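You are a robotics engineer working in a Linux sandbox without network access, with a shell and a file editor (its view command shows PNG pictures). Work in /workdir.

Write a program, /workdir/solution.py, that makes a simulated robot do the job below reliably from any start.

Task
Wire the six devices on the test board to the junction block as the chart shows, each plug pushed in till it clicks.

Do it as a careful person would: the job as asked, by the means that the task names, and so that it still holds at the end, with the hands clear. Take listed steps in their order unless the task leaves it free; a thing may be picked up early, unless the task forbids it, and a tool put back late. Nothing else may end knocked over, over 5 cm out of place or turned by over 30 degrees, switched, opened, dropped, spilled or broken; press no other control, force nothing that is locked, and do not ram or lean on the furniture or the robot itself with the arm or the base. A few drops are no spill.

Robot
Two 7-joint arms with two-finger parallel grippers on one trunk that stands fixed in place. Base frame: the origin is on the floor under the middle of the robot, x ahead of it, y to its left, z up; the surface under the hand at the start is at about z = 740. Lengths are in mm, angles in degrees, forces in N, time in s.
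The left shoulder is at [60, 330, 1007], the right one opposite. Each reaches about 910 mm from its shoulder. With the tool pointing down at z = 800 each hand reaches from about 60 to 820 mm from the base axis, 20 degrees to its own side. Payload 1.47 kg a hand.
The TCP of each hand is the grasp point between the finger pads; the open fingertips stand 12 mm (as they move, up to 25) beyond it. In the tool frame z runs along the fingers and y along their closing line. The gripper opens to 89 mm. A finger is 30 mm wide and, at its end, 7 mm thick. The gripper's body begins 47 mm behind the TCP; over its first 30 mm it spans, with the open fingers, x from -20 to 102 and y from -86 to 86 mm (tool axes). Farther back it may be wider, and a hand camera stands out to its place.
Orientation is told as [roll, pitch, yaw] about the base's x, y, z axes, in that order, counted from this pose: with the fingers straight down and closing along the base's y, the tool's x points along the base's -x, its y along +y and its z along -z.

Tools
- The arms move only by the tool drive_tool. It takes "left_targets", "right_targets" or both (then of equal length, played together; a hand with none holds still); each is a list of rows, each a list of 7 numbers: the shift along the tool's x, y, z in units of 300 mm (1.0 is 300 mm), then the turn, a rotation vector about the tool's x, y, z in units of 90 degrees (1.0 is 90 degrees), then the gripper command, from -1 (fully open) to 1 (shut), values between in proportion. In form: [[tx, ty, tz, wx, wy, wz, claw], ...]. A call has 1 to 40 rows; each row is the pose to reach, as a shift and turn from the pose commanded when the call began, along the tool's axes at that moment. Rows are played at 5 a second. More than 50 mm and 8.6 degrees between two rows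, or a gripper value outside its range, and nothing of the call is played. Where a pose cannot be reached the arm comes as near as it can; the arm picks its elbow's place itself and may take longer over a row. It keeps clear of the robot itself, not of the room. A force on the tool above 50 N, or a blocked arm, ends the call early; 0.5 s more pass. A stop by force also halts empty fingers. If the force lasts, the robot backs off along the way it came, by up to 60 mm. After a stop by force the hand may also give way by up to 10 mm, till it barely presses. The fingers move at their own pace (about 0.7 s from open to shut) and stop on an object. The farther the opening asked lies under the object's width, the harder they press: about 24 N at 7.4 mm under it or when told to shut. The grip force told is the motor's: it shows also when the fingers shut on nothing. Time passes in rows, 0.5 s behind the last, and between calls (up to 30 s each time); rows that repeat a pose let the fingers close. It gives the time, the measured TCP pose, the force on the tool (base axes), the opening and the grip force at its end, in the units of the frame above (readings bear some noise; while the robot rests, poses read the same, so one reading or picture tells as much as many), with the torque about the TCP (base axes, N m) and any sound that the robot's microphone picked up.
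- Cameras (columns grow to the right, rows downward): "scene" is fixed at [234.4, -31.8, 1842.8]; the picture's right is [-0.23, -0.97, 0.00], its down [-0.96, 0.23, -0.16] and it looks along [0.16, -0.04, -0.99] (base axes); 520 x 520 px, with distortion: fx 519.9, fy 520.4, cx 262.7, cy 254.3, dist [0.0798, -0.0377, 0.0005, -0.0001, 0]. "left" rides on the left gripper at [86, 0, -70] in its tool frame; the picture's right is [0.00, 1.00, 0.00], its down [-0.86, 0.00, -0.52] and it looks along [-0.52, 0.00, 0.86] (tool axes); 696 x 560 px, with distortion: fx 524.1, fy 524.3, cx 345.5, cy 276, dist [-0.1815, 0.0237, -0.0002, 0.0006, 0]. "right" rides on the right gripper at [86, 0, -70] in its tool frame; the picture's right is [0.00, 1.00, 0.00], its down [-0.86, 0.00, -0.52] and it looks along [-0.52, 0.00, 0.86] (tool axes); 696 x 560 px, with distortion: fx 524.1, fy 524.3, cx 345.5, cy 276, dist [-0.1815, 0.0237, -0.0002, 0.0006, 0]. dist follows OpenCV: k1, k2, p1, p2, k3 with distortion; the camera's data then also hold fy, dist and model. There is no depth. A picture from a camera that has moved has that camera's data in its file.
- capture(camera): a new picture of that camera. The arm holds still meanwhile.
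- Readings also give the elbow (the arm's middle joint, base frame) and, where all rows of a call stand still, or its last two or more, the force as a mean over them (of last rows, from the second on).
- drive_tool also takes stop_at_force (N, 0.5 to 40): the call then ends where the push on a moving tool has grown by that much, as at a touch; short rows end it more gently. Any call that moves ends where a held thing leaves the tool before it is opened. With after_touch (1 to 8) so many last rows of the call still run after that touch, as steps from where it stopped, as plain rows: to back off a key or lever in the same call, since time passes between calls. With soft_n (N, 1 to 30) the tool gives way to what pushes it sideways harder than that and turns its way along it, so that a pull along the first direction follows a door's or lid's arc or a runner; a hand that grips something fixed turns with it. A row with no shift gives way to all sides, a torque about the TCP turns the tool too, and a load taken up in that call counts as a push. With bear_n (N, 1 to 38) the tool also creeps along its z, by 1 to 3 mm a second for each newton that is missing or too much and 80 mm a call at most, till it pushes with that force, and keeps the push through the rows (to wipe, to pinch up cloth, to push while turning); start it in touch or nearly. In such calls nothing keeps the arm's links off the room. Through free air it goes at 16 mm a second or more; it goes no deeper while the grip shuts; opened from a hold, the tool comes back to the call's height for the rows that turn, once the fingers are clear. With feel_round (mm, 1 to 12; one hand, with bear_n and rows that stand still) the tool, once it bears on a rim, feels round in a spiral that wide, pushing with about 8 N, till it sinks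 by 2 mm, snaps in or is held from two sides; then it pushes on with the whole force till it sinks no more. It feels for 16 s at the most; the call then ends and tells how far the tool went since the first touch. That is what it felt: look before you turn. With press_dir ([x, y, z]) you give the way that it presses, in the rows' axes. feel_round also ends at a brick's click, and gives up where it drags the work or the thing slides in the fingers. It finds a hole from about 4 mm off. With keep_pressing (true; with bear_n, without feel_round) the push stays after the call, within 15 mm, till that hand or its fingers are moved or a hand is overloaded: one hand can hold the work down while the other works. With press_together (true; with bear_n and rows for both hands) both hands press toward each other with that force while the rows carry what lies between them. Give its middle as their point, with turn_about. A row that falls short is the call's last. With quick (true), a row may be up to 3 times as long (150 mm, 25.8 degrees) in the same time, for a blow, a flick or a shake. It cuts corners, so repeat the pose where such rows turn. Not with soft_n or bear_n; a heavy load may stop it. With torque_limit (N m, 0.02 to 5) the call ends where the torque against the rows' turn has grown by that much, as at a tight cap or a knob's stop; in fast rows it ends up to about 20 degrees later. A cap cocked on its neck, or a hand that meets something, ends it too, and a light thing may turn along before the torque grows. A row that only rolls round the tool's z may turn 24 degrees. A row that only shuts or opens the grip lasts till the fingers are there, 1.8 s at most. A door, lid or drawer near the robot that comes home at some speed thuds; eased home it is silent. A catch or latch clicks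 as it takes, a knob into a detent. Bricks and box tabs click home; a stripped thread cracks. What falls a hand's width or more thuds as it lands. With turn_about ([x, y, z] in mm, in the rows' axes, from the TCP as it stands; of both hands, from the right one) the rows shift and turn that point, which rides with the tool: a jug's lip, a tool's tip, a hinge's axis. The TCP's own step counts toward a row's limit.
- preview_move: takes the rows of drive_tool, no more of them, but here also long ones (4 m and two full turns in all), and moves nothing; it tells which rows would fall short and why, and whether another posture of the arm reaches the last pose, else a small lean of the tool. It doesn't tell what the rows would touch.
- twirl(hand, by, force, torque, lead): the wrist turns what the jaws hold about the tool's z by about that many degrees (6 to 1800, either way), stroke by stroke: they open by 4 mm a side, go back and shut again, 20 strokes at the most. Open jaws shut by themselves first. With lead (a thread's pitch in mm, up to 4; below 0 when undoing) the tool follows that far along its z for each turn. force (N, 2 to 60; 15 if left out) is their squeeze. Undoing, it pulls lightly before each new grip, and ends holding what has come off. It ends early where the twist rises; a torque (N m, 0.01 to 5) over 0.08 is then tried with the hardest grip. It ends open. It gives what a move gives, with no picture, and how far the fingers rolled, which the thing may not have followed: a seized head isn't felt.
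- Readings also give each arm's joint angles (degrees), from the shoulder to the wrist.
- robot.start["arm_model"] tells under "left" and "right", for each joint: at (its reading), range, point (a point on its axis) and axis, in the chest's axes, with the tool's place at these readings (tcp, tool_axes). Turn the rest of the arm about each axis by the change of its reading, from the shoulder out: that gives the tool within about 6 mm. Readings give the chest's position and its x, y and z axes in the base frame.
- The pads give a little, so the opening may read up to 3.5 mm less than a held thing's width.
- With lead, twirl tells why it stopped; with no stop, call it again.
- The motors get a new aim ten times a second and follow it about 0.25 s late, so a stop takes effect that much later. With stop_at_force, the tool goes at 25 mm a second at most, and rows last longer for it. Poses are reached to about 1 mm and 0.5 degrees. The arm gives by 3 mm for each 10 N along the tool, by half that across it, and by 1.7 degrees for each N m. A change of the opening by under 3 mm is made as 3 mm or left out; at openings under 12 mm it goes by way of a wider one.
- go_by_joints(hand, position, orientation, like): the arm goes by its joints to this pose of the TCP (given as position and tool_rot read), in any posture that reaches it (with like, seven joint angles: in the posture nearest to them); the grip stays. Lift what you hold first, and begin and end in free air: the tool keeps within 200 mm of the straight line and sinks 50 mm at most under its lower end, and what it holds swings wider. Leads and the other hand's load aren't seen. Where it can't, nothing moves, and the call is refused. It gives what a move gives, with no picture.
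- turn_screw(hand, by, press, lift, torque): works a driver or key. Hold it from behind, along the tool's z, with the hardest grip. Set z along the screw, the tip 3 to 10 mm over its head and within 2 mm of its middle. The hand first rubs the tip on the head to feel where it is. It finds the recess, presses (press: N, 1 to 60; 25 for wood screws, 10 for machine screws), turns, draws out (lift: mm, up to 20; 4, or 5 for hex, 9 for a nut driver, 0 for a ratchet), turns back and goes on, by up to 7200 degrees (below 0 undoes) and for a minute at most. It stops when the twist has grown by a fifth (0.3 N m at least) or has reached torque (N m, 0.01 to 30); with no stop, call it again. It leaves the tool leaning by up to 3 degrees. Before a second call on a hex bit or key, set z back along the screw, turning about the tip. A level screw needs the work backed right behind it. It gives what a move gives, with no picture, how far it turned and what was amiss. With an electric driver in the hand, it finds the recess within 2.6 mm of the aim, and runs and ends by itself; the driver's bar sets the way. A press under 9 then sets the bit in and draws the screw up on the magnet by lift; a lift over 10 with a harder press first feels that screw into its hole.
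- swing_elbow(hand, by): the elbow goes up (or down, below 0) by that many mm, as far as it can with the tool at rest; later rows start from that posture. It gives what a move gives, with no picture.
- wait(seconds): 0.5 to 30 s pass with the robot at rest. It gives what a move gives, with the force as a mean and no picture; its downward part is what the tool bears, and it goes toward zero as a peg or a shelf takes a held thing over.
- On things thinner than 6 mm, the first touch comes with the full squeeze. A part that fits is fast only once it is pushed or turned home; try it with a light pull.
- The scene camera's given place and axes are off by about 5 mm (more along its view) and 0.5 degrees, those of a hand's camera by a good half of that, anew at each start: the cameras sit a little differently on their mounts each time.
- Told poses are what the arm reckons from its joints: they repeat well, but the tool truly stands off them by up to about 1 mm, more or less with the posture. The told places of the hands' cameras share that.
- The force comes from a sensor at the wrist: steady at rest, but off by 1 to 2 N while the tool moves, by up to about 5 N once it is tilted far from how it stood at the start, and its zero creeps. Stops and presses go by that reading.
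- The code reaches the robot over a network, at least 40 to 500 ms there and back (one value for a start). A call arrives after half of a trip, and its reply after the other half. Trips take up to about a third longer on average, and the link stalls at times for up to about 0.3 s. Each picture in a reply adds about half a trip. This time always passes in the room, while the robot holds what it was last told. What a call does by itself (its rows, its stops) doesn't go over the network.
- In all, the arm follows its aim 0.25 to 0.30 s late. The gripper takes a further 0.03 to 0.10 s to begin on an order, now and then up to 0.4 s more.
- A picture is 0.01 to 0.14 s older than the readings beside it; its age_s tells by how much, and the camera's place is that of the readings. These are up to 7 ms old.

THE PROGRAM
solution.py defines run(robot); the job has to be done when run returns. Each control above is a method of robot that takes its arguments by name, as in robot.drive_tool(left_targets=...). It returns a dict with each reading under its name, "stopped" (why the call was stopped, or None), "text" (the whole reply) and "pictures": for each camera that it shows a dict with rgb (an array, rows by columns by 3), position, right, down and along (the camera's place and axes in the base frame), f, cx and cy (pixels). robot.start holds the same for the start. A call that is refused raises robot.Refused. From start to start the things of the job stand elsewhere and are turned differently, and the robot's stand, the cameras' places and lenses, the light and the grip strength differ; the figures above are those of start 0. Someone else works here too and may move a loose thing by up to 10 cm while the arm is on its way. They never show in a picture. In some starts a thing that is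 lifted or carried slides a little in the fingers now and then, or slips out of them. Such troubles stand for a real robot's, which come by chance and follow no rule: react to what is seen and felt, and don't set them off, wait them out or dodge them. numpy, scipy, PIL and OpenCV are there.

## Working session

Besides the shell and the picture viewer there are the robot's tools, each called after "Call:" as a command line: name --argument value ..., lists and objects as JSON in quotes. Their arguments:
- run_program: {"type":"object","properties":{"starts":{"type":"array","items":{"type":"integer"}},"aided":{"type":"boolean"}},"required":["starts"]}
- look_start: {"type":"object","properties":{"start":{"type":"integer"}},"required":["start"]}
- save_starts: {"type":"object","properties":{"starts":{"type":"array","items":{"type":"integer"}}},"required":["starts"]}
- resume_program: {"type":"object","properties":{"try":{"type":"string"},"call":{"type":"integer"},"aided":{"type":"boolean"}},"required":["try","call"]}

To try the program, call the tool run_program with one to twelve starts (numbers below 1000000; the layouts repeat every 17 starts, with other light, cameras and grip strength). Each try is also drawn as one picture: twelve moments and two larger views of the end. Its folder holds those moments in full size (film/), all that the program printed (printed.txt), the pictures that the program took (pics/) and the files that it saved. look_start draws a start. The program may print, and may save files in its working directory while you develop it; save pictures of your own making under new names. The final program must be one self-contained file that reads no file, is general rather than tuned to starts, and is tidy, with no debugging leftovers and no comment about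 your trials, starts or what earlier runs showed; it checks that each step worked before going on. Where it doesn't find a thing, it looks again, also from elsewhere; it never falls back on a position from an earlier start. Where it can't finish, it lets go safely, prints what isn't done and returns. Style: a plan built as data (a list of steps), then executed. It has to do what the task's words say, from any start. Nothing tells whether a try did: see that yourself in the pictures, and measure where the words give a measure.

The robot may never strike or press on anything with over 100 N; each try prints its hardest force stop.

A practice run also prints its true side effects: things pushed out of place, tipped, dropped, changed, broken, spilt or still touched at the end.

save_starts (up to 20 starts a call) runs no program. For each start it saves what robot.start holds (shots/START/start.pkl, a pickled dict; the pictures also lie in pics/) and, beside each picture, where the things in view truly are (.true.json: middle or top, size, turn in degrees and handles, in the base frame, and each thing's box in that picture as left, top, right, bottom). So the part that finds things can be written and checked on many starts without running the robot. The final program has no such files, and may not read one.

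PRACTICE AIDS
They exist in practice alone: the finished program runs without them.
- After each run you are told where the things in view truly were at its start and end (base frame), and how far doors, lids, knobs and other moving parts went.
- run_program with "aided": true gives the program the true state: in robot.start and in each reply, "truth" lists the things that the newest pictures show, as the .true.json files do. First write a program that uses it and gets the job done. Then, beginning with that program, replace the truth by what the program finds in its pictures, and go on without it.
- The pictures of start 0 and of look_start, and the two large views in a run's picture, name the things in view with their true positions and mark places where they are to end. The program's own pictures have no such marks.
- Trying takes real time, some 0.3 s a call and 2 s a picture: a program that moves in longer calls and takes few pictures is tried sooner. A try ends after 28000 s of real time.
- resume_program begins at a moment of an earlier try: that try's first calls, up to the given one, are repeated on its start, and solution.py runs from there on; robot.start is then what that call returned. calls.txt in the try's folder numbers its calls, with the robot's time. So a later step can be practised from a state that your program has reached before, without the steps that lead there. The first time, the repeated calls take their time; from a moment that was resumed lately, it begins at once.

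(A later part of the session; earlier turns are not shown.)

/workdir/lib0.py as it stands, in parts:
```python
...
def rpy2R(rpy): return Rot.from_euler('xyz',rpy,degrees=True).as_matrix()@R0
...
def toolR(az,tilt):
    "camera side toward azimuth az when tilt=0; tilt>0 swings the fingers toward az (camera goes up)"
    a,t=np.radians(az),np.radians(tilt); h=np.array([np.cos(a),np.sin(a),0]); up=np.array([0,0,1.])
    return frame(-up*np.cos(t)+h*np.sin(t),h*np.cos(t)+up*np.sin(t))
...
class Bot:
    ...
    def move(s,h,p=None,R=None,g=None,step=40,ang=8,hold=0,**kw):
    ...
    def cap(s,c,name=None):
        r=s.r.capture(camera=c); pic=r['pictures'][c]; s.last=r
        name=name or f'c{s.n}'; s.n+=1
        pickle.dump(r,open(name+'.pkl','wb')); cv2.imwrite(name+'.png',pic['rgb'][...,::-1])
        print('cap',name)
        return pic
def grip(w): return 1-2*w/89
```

View /workdir/tmp/a.png

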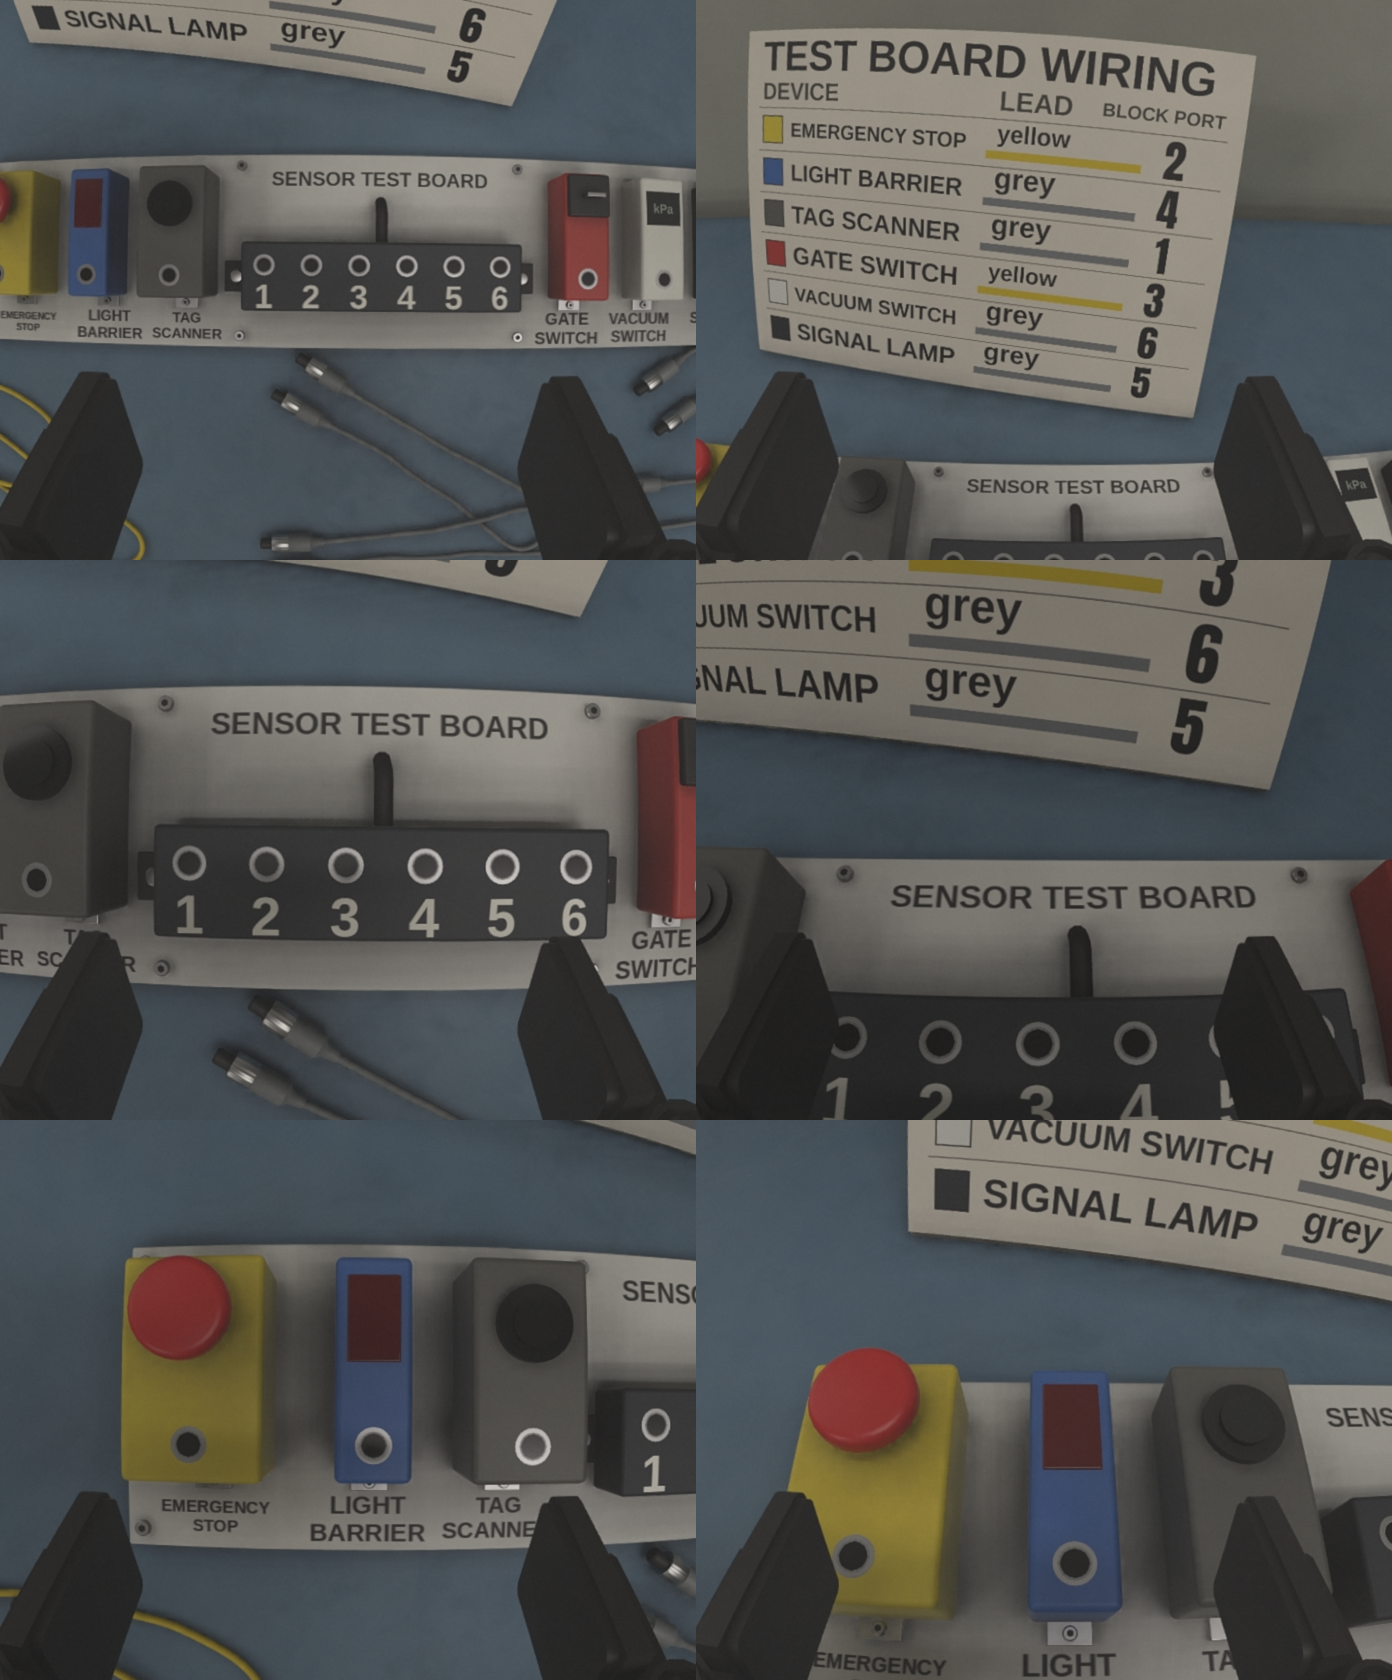

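```bash
cd /workdir; cat >> lib0.py <<'E'
def camR(pic): return np.column_stack([pic['right'],pic['down'],pic['along']])
def camK(pic): return np.array([[pic['f'],0,pic['cx']],[0,pic['fy'],pic['cy']],[0,0,1.]])
def rays(pic,uv):
    n=cv2.undistortPointsIter(np.array(uv,float).reshape(-1,1,2),camK(pic),np.array(pic['dist']),None,None,(3,30,1e-6)).reshape(-1,2)
    d=np.c_[n,np.ones(len(n))]@camR(pic).T; return d/np.linalg.norm(d,axis=1)[:,None]
def project(pic,P):
    c=(np.atleast_2d(P)-pic['position'])@camR(pic)
    return cv2.projectPoints(c,np.zeros(3),np.zeros(3),camK(pic),np.array(pic['dist']))[0].reshape(-1,2)
def onplane(pic,uv,z):
    d=rays(pic,uv); return pic['position']+d*((z-pic['position'][2])/d[:,2])[:,None]
def tri(obs):
    A=np.zeros((3,3));b=np.zeros(3)
    for pic,uv in obs:
        d=rays(pic,uv)[0]; M=np.eye(3)-np.outer(d,d); A+=M; b+=M@pic['position']
    X=np.linalg.solve(A,b); return X,[np.linalg.norm(project(p,X)[0]-uv).round(1) for p,uv in obs]
def L(f):
    r=pickle.load(open(f,'rb')); return list(r['pictures'].values())[0]
E
python3 - <<'E'
from lib0 import *
c=[L(f'runs/003_start0/c{i}.pkl') for i in range(6)]
s=pickle.load(open('shots/0/start.pkl','rb'))['pictures']
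p0=[(264,264),(311,264),(358.5,265),(407,266),(454,266),(500,267)]
p2=[(189,303),(266,304),(345.5,305),(425,306),(502,306.5),(576,307)]
p3=[None,(244,482),(341.5,483.5),(439,483),None,None]
pl=[(226,245),(184,245),(144,245.5),(105,246),(68,246),(33,246)]
for i in range(6):
    o=[(c[0],p0[i]),(c[2],p2[i]),(s['left'],pl[i])]+([(c[3],p3[i])] if p3[i] else [])
    print(i+1,*tri(o))
print('estop',*tri([(c[4],(188,324)),(c[5],(157,436)),(s['left'],(488,247))]))
print('light',*tri([(c[4],(373,326)),(c[5],(379,443)),(s['left'],(391,243)),(c[0],(86,274))]))
print('tag',*tri([(c[4],(533,327)),(s['left'],(305,245)),(c[0],(169,274)),(c[2],(36,319))]))
print('gate',*tri([(s['right'],(593,332)),(c[0],(588,279))]))
print('vac',*tri([(s['right'],(513,331)),(c[0],(664,279))]))
print('button',*tri([(c[4],(178,184)),(c[5],(168,274)),(s['left'],(484,317))]))
print('corner',*tri([(c[4],(129,427)),(s['left'],(538,161))]))
print('screw',*tri([(c[0],(242,165)),(c[2],(166,143)),(c[3],(149,314))]))
print('screw',*tri([(c[0],(517,337)),(s['right'],(637,259)),(s['left'],(11,175))]))
print('chart',*tri([(c[0],(513,105)),(c[1],(498,417)),(c[2],(580,56)),(c[3],(574,229))]))
print('chart',*tri([(c[1],(64,349)),(c[5],(213,111)),(c[0],(29,42))]))
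print('chart tl',*tri([(c[1],(54,31)),(s['scene'],(85,-20))]))
print('chart 2',*tri([(c[1],(479,160)),(s['scene'],(296,21))]))
print('chart 6',*tri([(c[1],(451,343)),(c[3],(507,95)),(c[0],(472,25))]))
for z in (785,790,795):print(onplane(s['right'],[(415,332)],z))
print('ring dia',np.linalg.norm(np.diff(onplane(c[3],[(319.5,483.5),(363.5,483.5)],777),axis=0)),np.linalg.norm(np.diff(onplane(c[3],[(327,483.5),(356,483.5)],777),axis=0)))
im=[cv2.imread(f'runs/003_start0/c{i}.png') for i in (7,6)]
cv2.imwrite('tmp/a.png',np.hstack([im[0],cv2.resize(im[1],(560,560))]))
E
```

```text
1 [564.22 -64.58 791.14] [np.float64(2.1), np.float64(3.4), np.float64(3.0)]
2 [563.58 -97.29 792.1 ] [np.float64(2.2), np.float64(5.0), np.float64(3.7), np.float64(3.2)]
3 [ 563.23 -129.68  792.77] [np.float64(1.5), np.float64(5.4), np.float64(3.8), np.float64(3.5)]
4 [ 562.83 -162.23  793.07] [np.float64(0.2), np.float64(5.8), np.float64(4.0), np.float64(5.7)]
5 [ 563.08 -195.83  791.69] [np.float64(0.9), np.float64(6.3), np.float64(3.9)]
6 [ 562.69 -229.01  790.71] [np.float64(1.0), np.float64(6.2), np.float64(3.7)]
estop [556.87 138.28 804.21] [np.float64(7.9), np.float64(10.7), np.float64(6.5)]
light [557.07  66.47 794.74] [np.float64(6.3), np.float64(10.4), np.float64(7.9), np.float64(0.6)]
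tag [557.53   1.02 799.48] [np.float64(10.2), np.float64(6.9), np.float64(1.6), np.float64(2.2)]
gate [ 556.57 -299.96  784.02] [np.float64(4.2), np.float64(4.5)]
vac [ 556.06 -365.07  782.08] [np.float64(3.7), np.float64(3.7)]
button [608.69 137.9  819.67] [np.float64(7.0), np.float64(11.4), np.float64(5.6)]
corner [503.95 180.96 762.12] [np.float64(7.9), np.float64(4.9)]
screw [642.74 -38.46 750.58] [np.float64(0.6), np.float64(1.4), np.float64(1.5)]
screw [ 511.08 -258.67  752.07] [np.float64(6.8), np.float64(3.9), np.float64(3.2)]
chart [ 695.63 -254.99  741.4 ] [np.float64(1.7), np.float64(2.7), np.float64(2.3), np.float64(0.8)]
chart [761.9  161.89 743.88] [np.float64(1.6), np.float64(1.3), np.float64(1.4)]
chart tl [ 902.35  127.45 1008.06] [np.float64(4.4), np.float64(2.3)]
chart 2 [ 795.15 -223.21  936.59] [np.float64(8.7), np.float64(3.3)]
chart 6 [ 734.83 -208.69  798.47] [np.float64(2.3), np.float64(1.1), np.float64(2.2)]
[[ 556.74 -442.08  785.  ]]
[[ 552.94 -442.91  790.  ]]
[[ 549.14 -443.75  795.  ]]
ring dia 15.50217081387948 10.215658747880079
```

View /workdir/tmp/a.png

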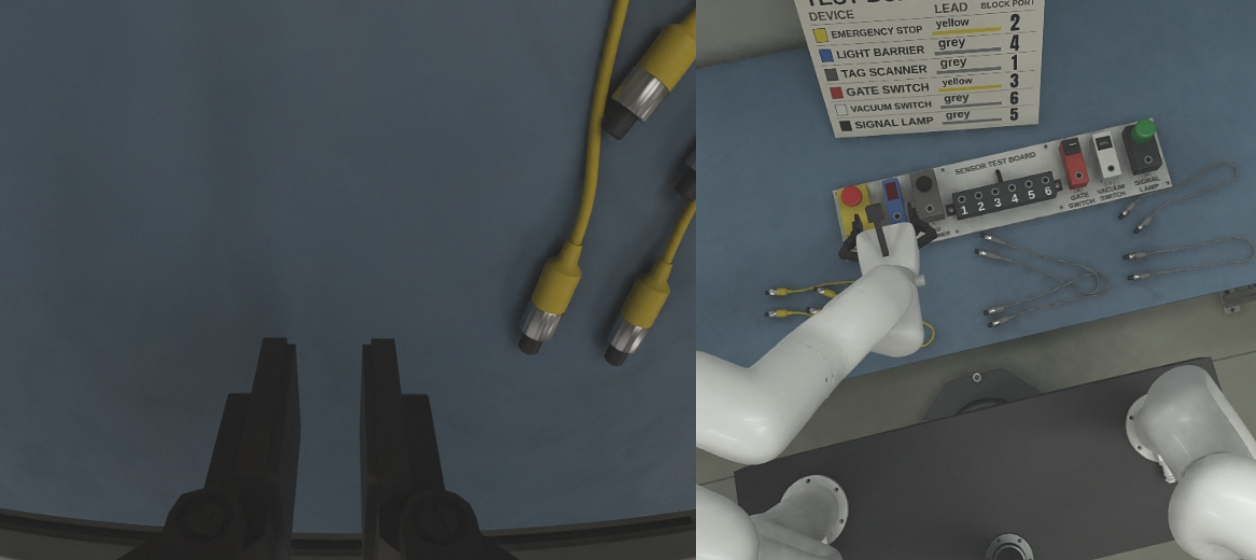

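```bash
cd /workdir
cat > cal0.py <<'E'
from lib0 import *
from scipy.optimize import least_squares
from scipy import ndimage as ndi
def patch(pic,c,half=14,res=.25):
    g=np.arange(-half,half+1e-6,res); X,Y=np.meshgrid(g,g,indexing='ij')
    uv=project(pic,np.c_[c[0]+X.ravel(),c[1]+Y.ravel(),np.full(X.size,c[2])]).astype(np.float32).reshape(*X.shape,2)
    return cv2.remap(pic['rgb'],uv[...,0],uv[...,1],cv2.INTER_CUBIC).astype(np.float32),g
def ring(pic,c,half=12):
    P,g=patch(pic,c,half); G=ndi.gaussian_filter(P.mean(2),1.5)
    gx,gy=np.gradient(G); a=np.linspace(0,2*np.pi,48,endpoint=False)
    best=None
    n=len(g)
    for r in np.arange(3.8,5.4,.1):
        k=np.arange(-24,25)*.25; X,Y=np.meshgrid(k,k,indexing='ij'); D=np.hypot(X,Y)+1e-6; w=np.exp(-.5*((D-r)/.25)**2); w/=w.sum()
        S=cv2.filter2D(gx,-1,w*X/D)+cv2.filter2D(gy,-1,w*Y/D)
        i,j=np.unravel_index(S.argmax(),S.shape)
        if best is None or S[i,j]>best[0]:
            di=.5*(S[i-1,j]-S[i+1,j])/(S[i-1,j]-2*S[i,j]+S[i+1,j]); dj=.5*(S[i,j-1]-S[i,j+1])/(S[i,j-1]-2*S[i,j]+S[i,j+1])
            best=(S[i,j],r,np.array([c[0]+g[i]+di*.25,c[1]+g[j]+dj*.25,c[2]]))
    return project(pic,best[2])[0],best[1],best[0]
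if __name__=='__main__':
    rs=[pickle.load(open(f'runs/003_start0/c{i}.pkl','rb')) for i in range(6)]+[pickle.load(open('shots/0/start.pkl','rb'))]
    c=[r['pictures']['left'] for r in rs]
    Rt=[rpy2R(r['left_tool_rot']) for r in rs]
    obs=[]
    p0=[(264,264),(311,264),(358.5,265),(407,266),(454,266),(500,267),None,(86,274),(169,274),(588,279),(664,279)]
    p2=[(189,303),(266,304),(345.5,305),(425,306),(502,306.5),(576,307),None,None,(36,319)]
    p3=[None,(244,482),(341.5,483.5),(439,483),None,None]
    p4=[(656,304),None,None,None,None,None,(188,324),(373,326),(533,327)]
    p5=[None]*6+[(157,436),(379,443)]
    pl=[(226,245),(184,245),(144,245.5),(105,246),(68,246),(33,246),(488,247),(391,243),(305,245)]
    for v,ps in((0,p0),(2,p2),(3,p3),(4,p4),(5,p5),(6,pl)):
        for i,uv in enumerate(ps):
            if uv and i<9:
                u,r,sc=ring(c[v],onplane(c[v],[uv],790)[0],9); obs.append((v,i,u)); print(v,i,uv,u,round(r,1),round(sc,1))
    def fix(pic,x):
        C=camR(pic); q=dict(pic); q['position']=pic['position']+C@x[:3]; C=C@Rot.from_rotvec(x[3:6]/300).as_matrix()
        q['right'],q['down'],q['along']=C.T; return q
    def res(x):
        cs=[fix(p,x) for p in c]; X=x[6:].reshape(-1,3)
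        return np.r_[np.concatenate([project(cs[v],X[i])[0]-u for v,i,u in obs]),x[:6]/3]
    X0=np.array([tri([(c[v],u) for v,j,u in obs if j==i])[0] for i in range(9)])
    s=least_squares(res,np.r_[np.zeros(6),X0.ravel()]); print(s.x[:6]); print(s.x[6:].reshape(-1,3)); print(s.fun)
E
python3 cal0.py
```

```text
Traceback (most recent call last):
  File "/workdir/cal0.py", line 24, in <module>
    Rt=[rpy2R(r['left_tool_rot']) for r in rs]
              ~^^^^^^^^^^^^^^^^^
KeyError: 'left_tool_rot'
```

```bash
cd /workdir; sed -i '/Rt=\[rpy2R/d' cal0.py; python3 cal0.py;  python3 -c "
import pickle; r=pickle.load(open('runs/003_start0/c0.pkl','rb')); print(r.keys(), r['text'])"
```

```text
0 0 (264, 264) [263.45 264.44] 5.0 11.1
0 1 (311, 264) [310.91 264.72] 5.0 11.8
0 2 (358.5, 265) [358.75 265.16] 5.1 13.2
0 3 (407, 266) [406.45 265.72] 5.1 15.7
0 4 (454, 266) [453.66 266.2 ] 5.1 15.8
0 5 (500, 267) [499.88 266.74] 5.1 15.3
0 7 (86, 274) [ 85.68 273.86] 4.8 7.9
0 8 (169, 274) [168.55 274.67] 5.0 8.8
2 0 (189, 303) [188.81 302.87] 5.0 11.3
2 1 (266, 304) [266.14 303.59] 5.0 10.6
2 2 (345.5, 305) [345.56 304.6 ] 5.0 13.1
2 3 (425, 306) [424.96 305.84] 5.2 17.3
2 4 (502, 306.5) [502.36 306.38] 5.2 18.8
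2 5 (576, 307) [575.91 306.65] 5.1 17.2
2 8 (36, 319) [ 36.01 319.54] 5.0 8.9
3 1 (244, 482) [243.89 481.5 ] 4.8 8.2
3 2 (341.5, 483.5) [341.37 483.5 ] 4.8 9.6
3 3 (439, 483) [439.21 482.54] 4.8 9.0
4 0 (656, 304) [655.71 304.67] 5.0 14.4
4 6 (188, 324) [187.73 324.04] 5.1 7.8
4 7 (373, 326) [373.26 324.76] 5.1 11.3
4 8 (533, 327) [532.63 326.24] 5.4 16.1
5 6 (157, 436) [156.53 435.37] 5.1 9.7
5 7 (379, 443) [378.48 442.72] 5.0 10.0
6 0 (226, 245) [225.33 245.78] 4.6 6.6
6 1 (184, 245) [183.9  245.64] 4.5 6.8
6 2 (144, 245.5) [143.72 245.64] 4.5 6.8
6 3 (105, 246) [104.92 245.74] 4.6 6.5
6 4 (68, 246) [ 67.78 245.85] 4.5 6.5
6 5 (33, 246) [ 32.53 246.12] 4.5 6.1
6 6 (488, 247) [488.04 247.08] 4.9 6.6
6 7 (391, 243) [390.46 243.6 ] 4.8 6.8
6 8 (305, 245) [305.17 245.34] 4.7 6.7
[ 3.65 -0.64  2.59  2.04  0.43 -2.09]
[[ 566.86  -65.22  778.76]
 [ 567.01  -99.18  778.58]
 [ 566.97 -133.17  778.46]
 [ 566.86 -167.16  778.76]
 [ 566.78 -201.15  778.62]
 [ 566.75 -235.12  778.66]
 [ 559.09  139.82  792.64]
 [ 559.14   64.75  788.31]
 [ 558.97   -0.25  792.8 ]]
[-0.14  0.08 -0.11 -0.07 -0.13 -0.07 -0.09 -0.07 -0.15 -0.   -0.18 -0.04  0.18 -0.05 -0.14  0.03  0.05 -0.05  0.17  0.06  0.13  0.12  0.16 -0.09  0.12 -0.    0.14  0.01  0.06 -0.03 -0.04  0.03  0.01
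 -0.04 -0.1   0.14  0.02 -0.02 -0.23  0.08 -0.34  0.29 -0.02  0.02  0.23 -0.06  0.19 -0.29 -0.04 -0.04  0.1   0.12  0.11  0.03 -0.04  0.09  0.05 -0.02  0.05 -0.06  0.07 -0.05 -0.03 -0.17 -0.08  0.03
  1.22 -0.21  0.86  0.68  0.14 -0.7 ]
dict_keys(['stopped', 'text', 'taken', 'pictures']) taken
```

```bash
cd /workdir
sed -i "s/pic=r\['pictures'\]\[c\]; s.last=r/pic=r['pictures'][c]; r['reading']={k:v for k,v in s.last.items() if k!='pictures'}/" lib0.py
cat lib0.py > solution.py; cat >> solution.py <<'E'
def run(robot):
    b=Bot(robot)
    b.move('right',[450,-300,1000],toolR(-90,0))
    b.move('right',[480,-200,930],toolR(-90,-35))
    phi=20; yaw=np.radians(-10); d=np.array([-np.sin(yaw),np.cos(yaw),0]); c=np.array([433,334,747.5])
    az=np.degrees(np.arctan2(-d[1],-d[0])); R=toolR(az,-phi)
    s,co=np.sin(np.radians(phi)),np.cos(np.radians(phi))
    # front corner (-15,25) is 14 from tip; low corner .8 above table
    tip=c+25*d
    p=tip-d*(14+15*co+25*s); p[2]=740.8+25*co+15*s
    b.move('left',[440,200,950],toolR(-90,0))
    b.move('left',p+[0,0,60],R,g=grip(28)); b.cap('left')
    b.move('left',p+[0,0,12]); 
    b.move('left',p,stop_at_force=3,step=5); b.cap('left')
    b.move('left',g=1,hold=2); b.cap('left')
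    tipT=R.T@(tip-p); print('tip in tool',tipT)
    b.move('left',p+[0,0,100],step=20); b.cap('left'); print(b.last.get('truth'))
    S=np.array([559.1,139.8,792.7]); R2=toolR(0,90-phi)
    b.move('left',[440,250,900],toolR(-40,20))
    b.move('left',S+[0,0,30]-R2@tipT,R2); b.cap('left'); b.cap('right'); b.cap('scene')
    b.move('left',S+[0,0,5]-R2@tipT,R2); b.cap('left');b.cap('right')
    b.move('left',S+[0,0,-12]-R2@tipT,R2,step=2,stop_at_force=4); b.cap('left')
    b.move('left',hold=15,bear_n=20,press_dir=list(R2.T@[0,0,-1])); b.cap('left');b.cap('right')
E
```

```text
(no output)
```

Call:
run_program --starts '[0]' --aided true

```text
start 0: the program ran to its end; ended at 38 s after 25 calls; force stops 0; side effects: tb yellow0 a is still touched; picture: runs/004_start0/film.png
truly, at the start (base frame, mm): yellow lead middle [425.0, 204.0, 744.0]; yellow plug middle [433.0, 334.0, 747.0], turned -10.0 degrees; yellow plug middle [475.0, 327.0, 747.0], turned 170.0 degrees; grey lead middle [343.0, -214.0, 744.0]; grey plug middle [319.0, -84.0, 747.0], turned 8.0 degrees; grey plug middle [343.0, -81.0, 747.0], turned 4.0 degrees; grey lead middle [356.0, -508.0, 743.0]; grey plug middle [343.0, -374.0, 747.0], turned 176.0 degrees; grey plug middle [385.0, -377.0, 747.0], turned 176.0 degrees; yellow lead middle [367.0, 134.0, 743.0]; yellow plug middle [417.0, 259.0, 747.0], turned -26.0 degrees; yellow plug middle [453.0, 237.0, 747.0], turned 148.0 degrees; grey lead middle [399.0, -210.0, 744.0]; grey plug middle [456.0, -89.0, 747.0], turned -29.0 degrees; grey plug middle [484.0, -107.0, 747.0], turned -34.0 degrees; grey lead middle [498.0, -522.0, 743.0]
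truly, at the end (base frame, mm): yellow lead middle [539.0, 152.0, 780.0]; yellow plug middle [560.0, 140.0, 809.0], turned 8.0 degrees; yellow plug middle [499.0, 326.0, 748.0], turned -175.0 degrees; grey lead middle [343.0, -214.0, 744.0]; grey plug middle [319.0, -84.0, 747.0], turned 8.0 degrees; grey plug middle [343.0, -81.0, 747.0], turned 4.0 degrees; grey lead middle [356.0, -508.0, 743.0]; grey plug middle [343.0, -374.0, 747.0], turned 176.0 degrees; grey plug middle [385.0, -377.0, 747.0], turned 176.0 degrees; yellow lead middle [367.0, 134.0, 743.0]; yellow plug middle [418.0, 258.0, 748.0], turned -28.0 degrees; yellow plug middle [453.0, 237.0, 747.0], turned 148.0 degrees; grey lead middle [399.0, -210.0, 744.0]; grey plug middle [456.0, -89.0, 747.0], turned -29.0 degrees; grey plug middle [484.0, -107.0, 747.0], turned -34.0 degrees; grey lead middle [498.0, -522.0, 743.0]
.0, 15.0, 50.0], 'yaw': 176.0, 'tilt': 90, 'foot_top_z': [740.0, 755.0]}, {'name': 'grey plug', 'centre': [385.0, -377.0, 747.0], 'size': [15.0, 15.0, 50.0], 'yaw': 176.0, 'tilt': 90, 'foot_top_z': [740.0, 755.0]}, {'name': 'yellow lead', 'centre': [367.0, 134.0, 743.0], 'corners': [[308.0, 68.0, 742.0], [337.0, 49.0, 742.0], [440.0, 214.0, 747.0], [404.0, 236.0, 748.0]], 'top_z': 748.0}, {'name': 'yellow plug', 'centre': [418.0, 258.0, 748.0], 'size': [15.0, 15.0, 50.0], 'yaw': -28.0, 'tilt': 90, 'foot_top_z': [740.0, 755.0]}, {'name': 'yellow plug', 'centre': [453.0, 237.0, 747.0], 'size': [15.0, 15.0, 50.0], 'yaw': 148.0, 'tilt': 90, 'foot_top_z': [740.0, 755.0]}, {'name': 'grey lead', 'centre': [399.0, -210.0, 744.0], 'corners': [[332.0, -274.0, 743.0], [364.0, -291.0, 749.0], [470.0, -129.0, 747.0], [444.0, -112.0, 747.0]], 'top_z': 749.0}, {'name': 'grey plug', 'centre': [456.0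, -89.0, 747.0], 'size': [15.0, 15.0, 50.0], 'yaw': -29.0, 'tilt': 90, 'foot_top_z': [738.0, 756.0]}, {'name': 'grey plug', 'centre': [484.0, -107.0, 747.0], 'size': [15.0, 15.0, 50.0], 'yaw': -34.0, 'tilt': 90, 'foot_top_z': [738.0, 756.0]}, {'name': 'grey lead', 'centre': [498.0, -522.0, 743.0], 'corners': [[458.0, -431.0, 747.0], [504.0, -619.0, 742.0], [527.0, -609.0, 742.0], [493.0, -409.0, 747.0]], 'top_z': 747.0}]
[l] t 22.6 cmd [440. 250. 900.] got [440.6, 250.2, 900.0] rot [0.3, 20.1, 140.4] F [-0.4, -0.5, -0.8] w 14.8 23.8 j [ 12 -20  -3 155  19  29 -47] 
[l] t 25.5 cmd [537.18 139.8  859.35] got [537.3, 139.4, 859.4] rot [0.3, 70.2, -179.7] F [-0.1, -0.9, -2.1] w 14.8 24.0 j [ 89  50 -49 150  32 -51  36] 
cap c4
cap c5
cap c6
[l] t 28.7 cmd [537.18 139.8  834.35] got [537.6, 140.2, 833.8] rot [0.3, 70.1, -179.7] F [0.1, -0.9, -2.1] w 14.8 24.0 j [ 86  54 -46 148  32 -54  38] 
cap c7
cap c8
[l] t 32.0 cmd [537.18 139.8  817.35] got [537.9, 140.0, 829.1] rot [0.2, 70.1, -179.8] F [0.0, -0.7, -1.0] w 14.8 24.0 j [ 85  55 -45 147  33 -54  39] ["stopped in row 6 (left hand): the force on the tool changed by as much as was asked; the commanded pose now lies on the row's line, as far along as the tool got"]
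  RESYNC stopped in row 6 (left hand): the force on the tool changed by as much as was asked; the commanded pose now lies on the row's line, as far along as the tool got
cap c9
[l] t 36.9 cmd [537.9 140.  829.1] got [537.9, 140.0, 820.2] rot [1.1, 71.9, -178.7] F [-3.6, -0.5, 19.6] w 14.8 23.9 j [ 84  59 -43 146  35 -56  40] ['heard: snap']
  RESYNC None
cap c10
cap c11
```

```bash
cd /workdir; cat > mont.py <<'E'
import sys,cv2,numpy as np
# mont.py cols scale files...
n=int(sys.argv[1]); sc=float(sys.argv[2]); ims=[]
for f in sys.argv[3:]:
    im=cv2.imread(f); o=np.zeros((560,696,3),np.uint8); k=min(696/im.shape[1],560/im.shape[0]); im=cv2.resize(im,None,fx=k,fy=k,interpolation=cv2.INTER_AREA)[:560,:696]; o[:im.shape[0],:im.shape[1]]=im
    o=(255*(o/255.)**.75).astype(np.uint8)
    o=cv2.resize(o,None,fx=sc,fy=sc,interpolation=cv2.INTER_AREA); cv2.putText(o,f.split('/')[-1][:-4],(3,14),0,.5,(0,255,255),1); ims.append(o)
while len(ims)%n: ims.append(ims[0]*0)
cv2.imwrite('/workdir/tmp/a.png',np.vstack([np.hstack(ims[i:i+n]) for i in range(0,len(ims),n)]))
E
cd runs/004_start0; cut -c1-200 printed.txt | head -16;  python3 ../../mont.py 3 .7 c0.png c1.png c2.png c3.png c4.png c5.png c7.png c10.png c11.png
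```

```text
[r] t 3.2 cmd [ 450. -300. 1000.] got [450.0, -299.8, 1000.1] rot [0.0, 0.2, 90.0] F [0.5, -0.4, 0.3] w 88.8 0.0 j [-41 -22  40 128  15  70  82] 
[r] t 5.2 cmd [ 480. -200.  930.] got [480.3, -200.1, 929.8] rot [0.2, -34.8, 89.8] F [1.1, 0.1, -1.7] w 88.8 0.1 j [-35  -4  36 132  44  60  66] 
[l] t 8.5 cmd [440. 200. 950.] got [440.2, 200.3, 949.0] rot [0.0, 0.3, 90.0] F [0.0, 0.1, 0.1] w 88.8 0.1 j [ 14 -12   4 133   1  59 -72] 
[l] t 10.5 cmd [430.98 322.53 829.42] got [431.4, 322.3, 829.5] rot [0.0, -19.6, 80.2] F [0.6, 0.1, 0.7] w 27.6 0.0 j [  7  -4   3 148 -31  40 -66] 
cap c0
[l] t 12.5 cmd [430.98 322.53 781.42] got [431.4, 322.1, 781.3] rot [0.0, -19.7, 80.2] F [0.6, 0.1, 0.3] w 27.6 0.1 j [  6   4   2 148 -39  33 -58] 
[l] t 14.1 cmd [430.98 322.53 769.42] got [431.2, 322.2, 768.8] rot [0.0, -19.7, 80.2] F [0.3, 0.2, 0.2] w 27.6 0.0 j [  6   7   2 148 -41  31 -56] 
cap c1
[l] t 16.5 cmd [430.98 322.53 769.42] got [431.1, 322.0, 768.9] rot [-0.1, -20.2, 80.2] F [0.2, 0.2, 0.2] w 14.8 24.3 j [  6   7   2 148 -42  32 -55] 
cap c2
tip in tool [-26.94   0.    33.13]
[l] t 19.1 cmd [430.98 322.53 869.42] got [431.0, 322.7, 869.5] rot [-0.1, -20.2, 80.2] F [0.3, 0.1, -0.1] w 14.8 23.7 j [  8 -10   3 146 -27  47 -70] 
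cap c3
[{'name': 'yellow lead', 'centre': [421.0, 212.0, 774.0], 'corners': [[371.0, 154.0, 762.0], [419.0, 137.0, 743.0], [473.0, 301.0, 748.0], [429.0, 309.0, 848.0]], 'top_z': 848.0}, {'name': 'yellow plu
[l] t 22.6 cmd [440. 250. 900.] got [440.6, 250.2, 900.0] rot [0.3, 20.1, 140.4] F [-0.4, -0.5, -0.8] w 14.8 23.8 j [ 12 -20  -3 155  19  29 -47] 
[l] t 25.5 cmd [537.18 139.8  859.35] got [537.3, 139.4, 859.4] rot [0.3, 70.2, -179.7] F [-0.1, -0.9, -2.1] w 14.8 24.0 j [ 89  50 -49 150  32 -51  36] 
```

View /workdir/tmp/a.png

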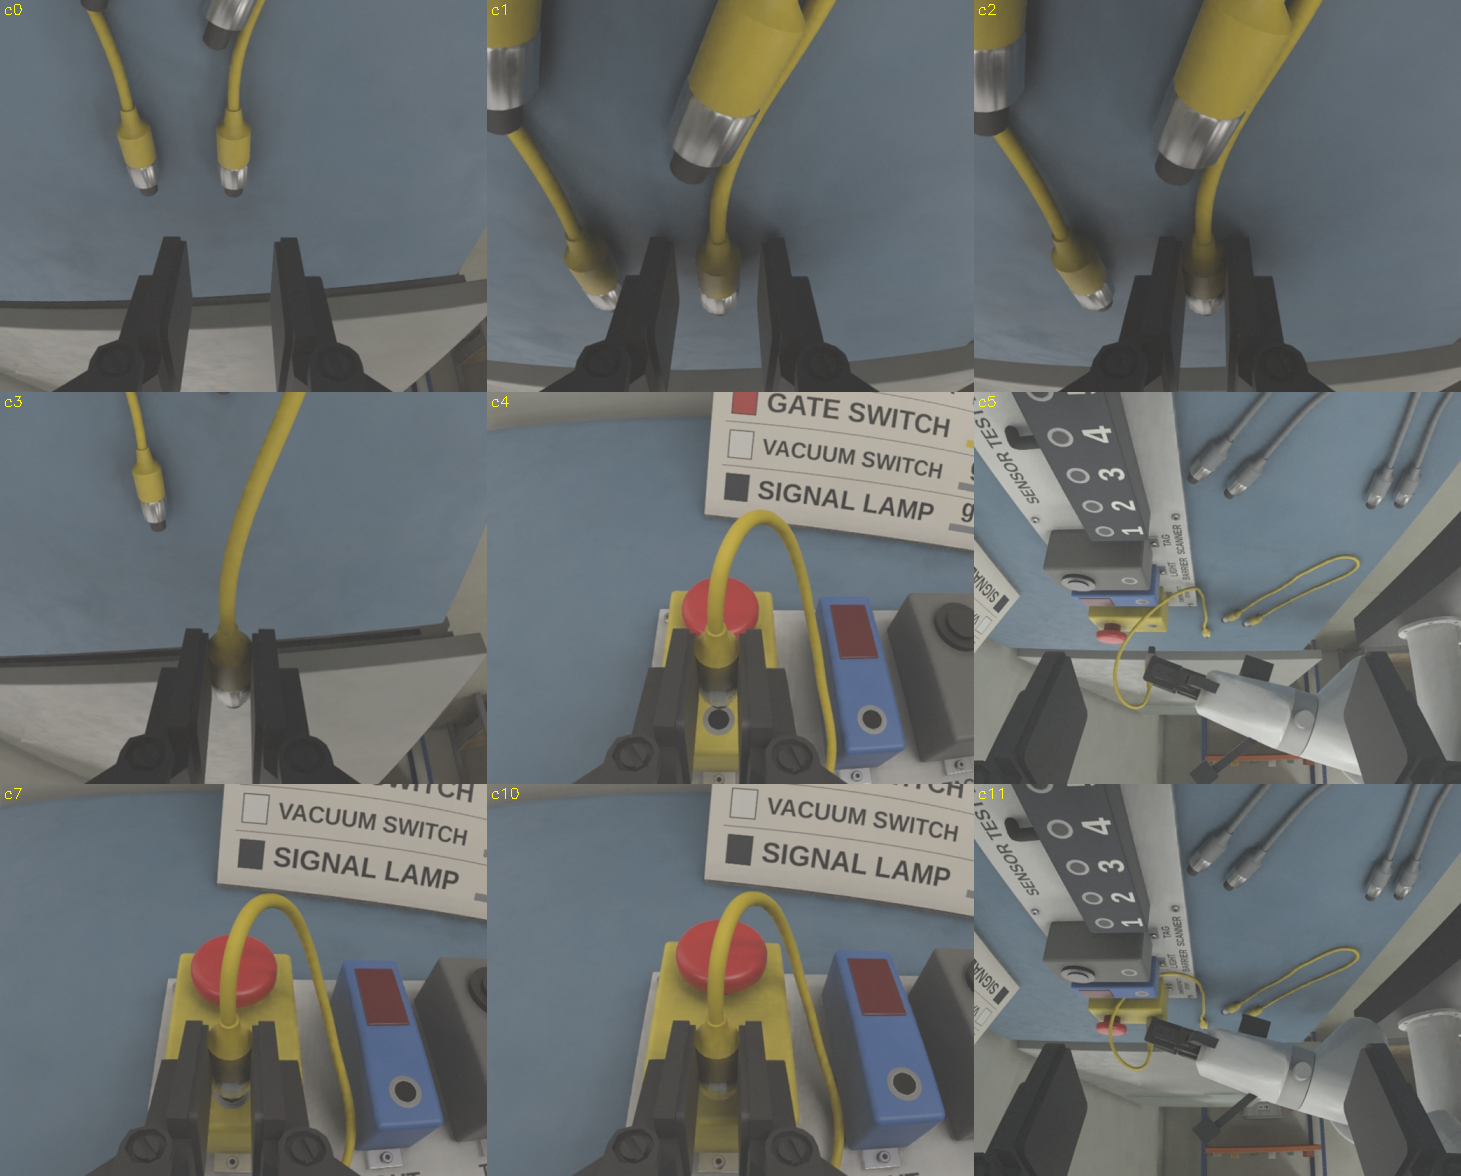

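```bash
cd /workdir
python3 - <<'E'
import json,numpy as np
for i in range(17):
    T=json.load(open(f'shots/{i}/pics/000_scene.true.json'))['things']
    P=[t for t in T if 'plug' in t['name']]
    C=np.array([p['centre'] for p in P]); D=np.linalg.norm(C[:,None,:2]-C[None,:,:2],axis=2)+np.eye(len(C))*999
    ld=np.array([c for t in T if 'lead' in t['name'] for c in t['corners']])
    yaw=[int((p['yaw']+90)%180-90) for p in P]
    print(i,len(T),len(P),set(t['name'] for t in T if 'plug' not in t['name'] and 'lead' not in t['name']) or '','x',C[:,0].min(),C[:,0].max(),'y',C[:,1].min(),C[:,1].max(),'z',C[:,2].min(),C[:,2].max(),'yaw',min(yaw),max(yaw),'tilt',min(p.get('tilt',0) for p in P),'near',np.sort(D.min(1)).round()[:4],'lead',ld.min(0),ld.max(0))
E
```

```text
0 16 10  x 319.0 484.0 y -377.0 334.0 z 747.0 747.0 yaw -34 8 tilt 90 near [24. 24. 33. 33.] lead [ 308. -619.  742.] [527. 309. 749.]
1 16 10  x 294.0 485.0 y -183.0 471.0 z 747.0 747.0 yaw -34 40 tilt 90 near [41. 41. 41. 41.] lead [ 263. -404.  742.] [510. 446. 747.]
2 16 10  x 320.0 464.0 y -361.0 323.0 z 747.0 747.0 yaw -29 4 tilt 90 near [39. 39. 42. 42.] lead [ 243. -604.  732.] [462. 297. 747.]
3 16 10  x 333.0 583.0 y -259.0 396.0 z 747.0 748.0 yaw -25 6 tilt 89 near [41. 41. 42. 42.] lead [ 248. -462.  735.] [577. 362. 748.]
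4 16 10  x 371.0 638.0 y -194.0 475.0 z 747.0 748.0 yaw -14 31 tilt 89 near [24. 24. 42. 42.] lead [ 385. -416.  742.] [632. 449. 752.]
5 16 10  x 325.0 494.0 y -296.0 280.0 z 747.0 748.0 yaw -14 38 tilt 90 near [42. 42. 42. 42.] lead [ 284. -509.  742.] [530. 258. 756.]
6 16 10  x 272.0 447.0 y -215.0 371.0 z 747.0 747.0 yaw -19 51 tilt 90 near [26. 26. 41. 41.] lead [ 208. -428.  738.] [449. 355. 747.]
7 16 10  x 316.0 481.0 y -357.0 301.0 z 747.0 747.0 yaw -39 38 tilt 90 near [41. 41. 41. 41.] lead [ 206. -619.  693.] [511. 281. 747.]
8 16 10  x 283.0 437.0 y -329.0 258.0 z 747.0 747.0 yaw -47 33 tilt 90 near [41. 41. 41. 41.] lead [ 259. -606.  742.] [446. 232. 747.]
9 16 10  x 429.0 568.0 y -295.0 419.0 z 747.0 748.0 yaw -12 39 tilt 90 near [23. 23. 41. 41.] lead [ 425. -512.  742.] [603. 396. 747.]
10 16 10  x 284.0 511.0 y -334.0 363.0 z 747.0 747.0 yaw -26 4 tilt 90 near [41. 41. 41. 41.] lead [ 229. -546.  742.] [499. 337. 747.]
11 16 10  x 318.0 555.0 y -431.0 273.0 z 747.0 747.0 yaw -35 37 tilt 90 near [32. 32. 42. 42.] lead [ 320. -641.  742.] [547. 251. 747.]
12 16 10  x 341.0 486.0 y -266.0 487.0 z 747.0 747.0 yaw -20 24 tilt 90 near [42. 42. 42. 42.] lead [ 294. -486.  742.] [518. 462. 747.]
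13 16 10  x 269.0 416.0 y -358.0 335.0 z 747.0 748.0 yaw -36 10 tilt 89 near [42. 42. 42. 42.] lead [ 246. -572.  742.] [449. 309. 748.]
14 16 10  x 323.0 589.0 y -363.0 261.0 z 747.0 748.0 yaw -35 22 tilt 90 near [38. 38. 41. 41.] lead [ 276. -621.  742.] [591. 235. 778.]
15 16 10  x 271.0 430.0 y -223.0 347.0 z 747.0 748.0 yaw -29 28 tilt 90 near [42. 42. 42. 42.] lead [ 209. -451.  738.] [452. 322. 748.]
16 16 10  x 366.0 541.0 y -227.0 383.0 z 747.0 748.0 yaw -16 28 tilt 90 near [41. 41. 41. 41.] lead [ 325. -471.  742.] [555. 358. 757.]
```

```bash
cd /workdir; cat lib0.py > solution.py; cat >> solution.py <<'E'
def run(robot):
    b=Bot(robot)
    b.show=lambda *a:None
    b.move('right',[400,-400,1020],toolR(-90,0))
    b.move('left',[410,380,1020],toolR(-90,0))
    b.move('left',[410,380,1020],toolR(0,31)); b.cap('left')
    b.move('right',[410,-370,1020],toolR(0,31)); b.cap('right')
    b.move('left',[410,130,1020]); b.cap('left')
    b.move('left',[410,380,1020])
    b.move('right',[410,-120,1020]); b.cap('right')
    b.move('right',[500,-100,1040],toolR(0,70)); b.cap('right')
E
```

```text
(no output)
```

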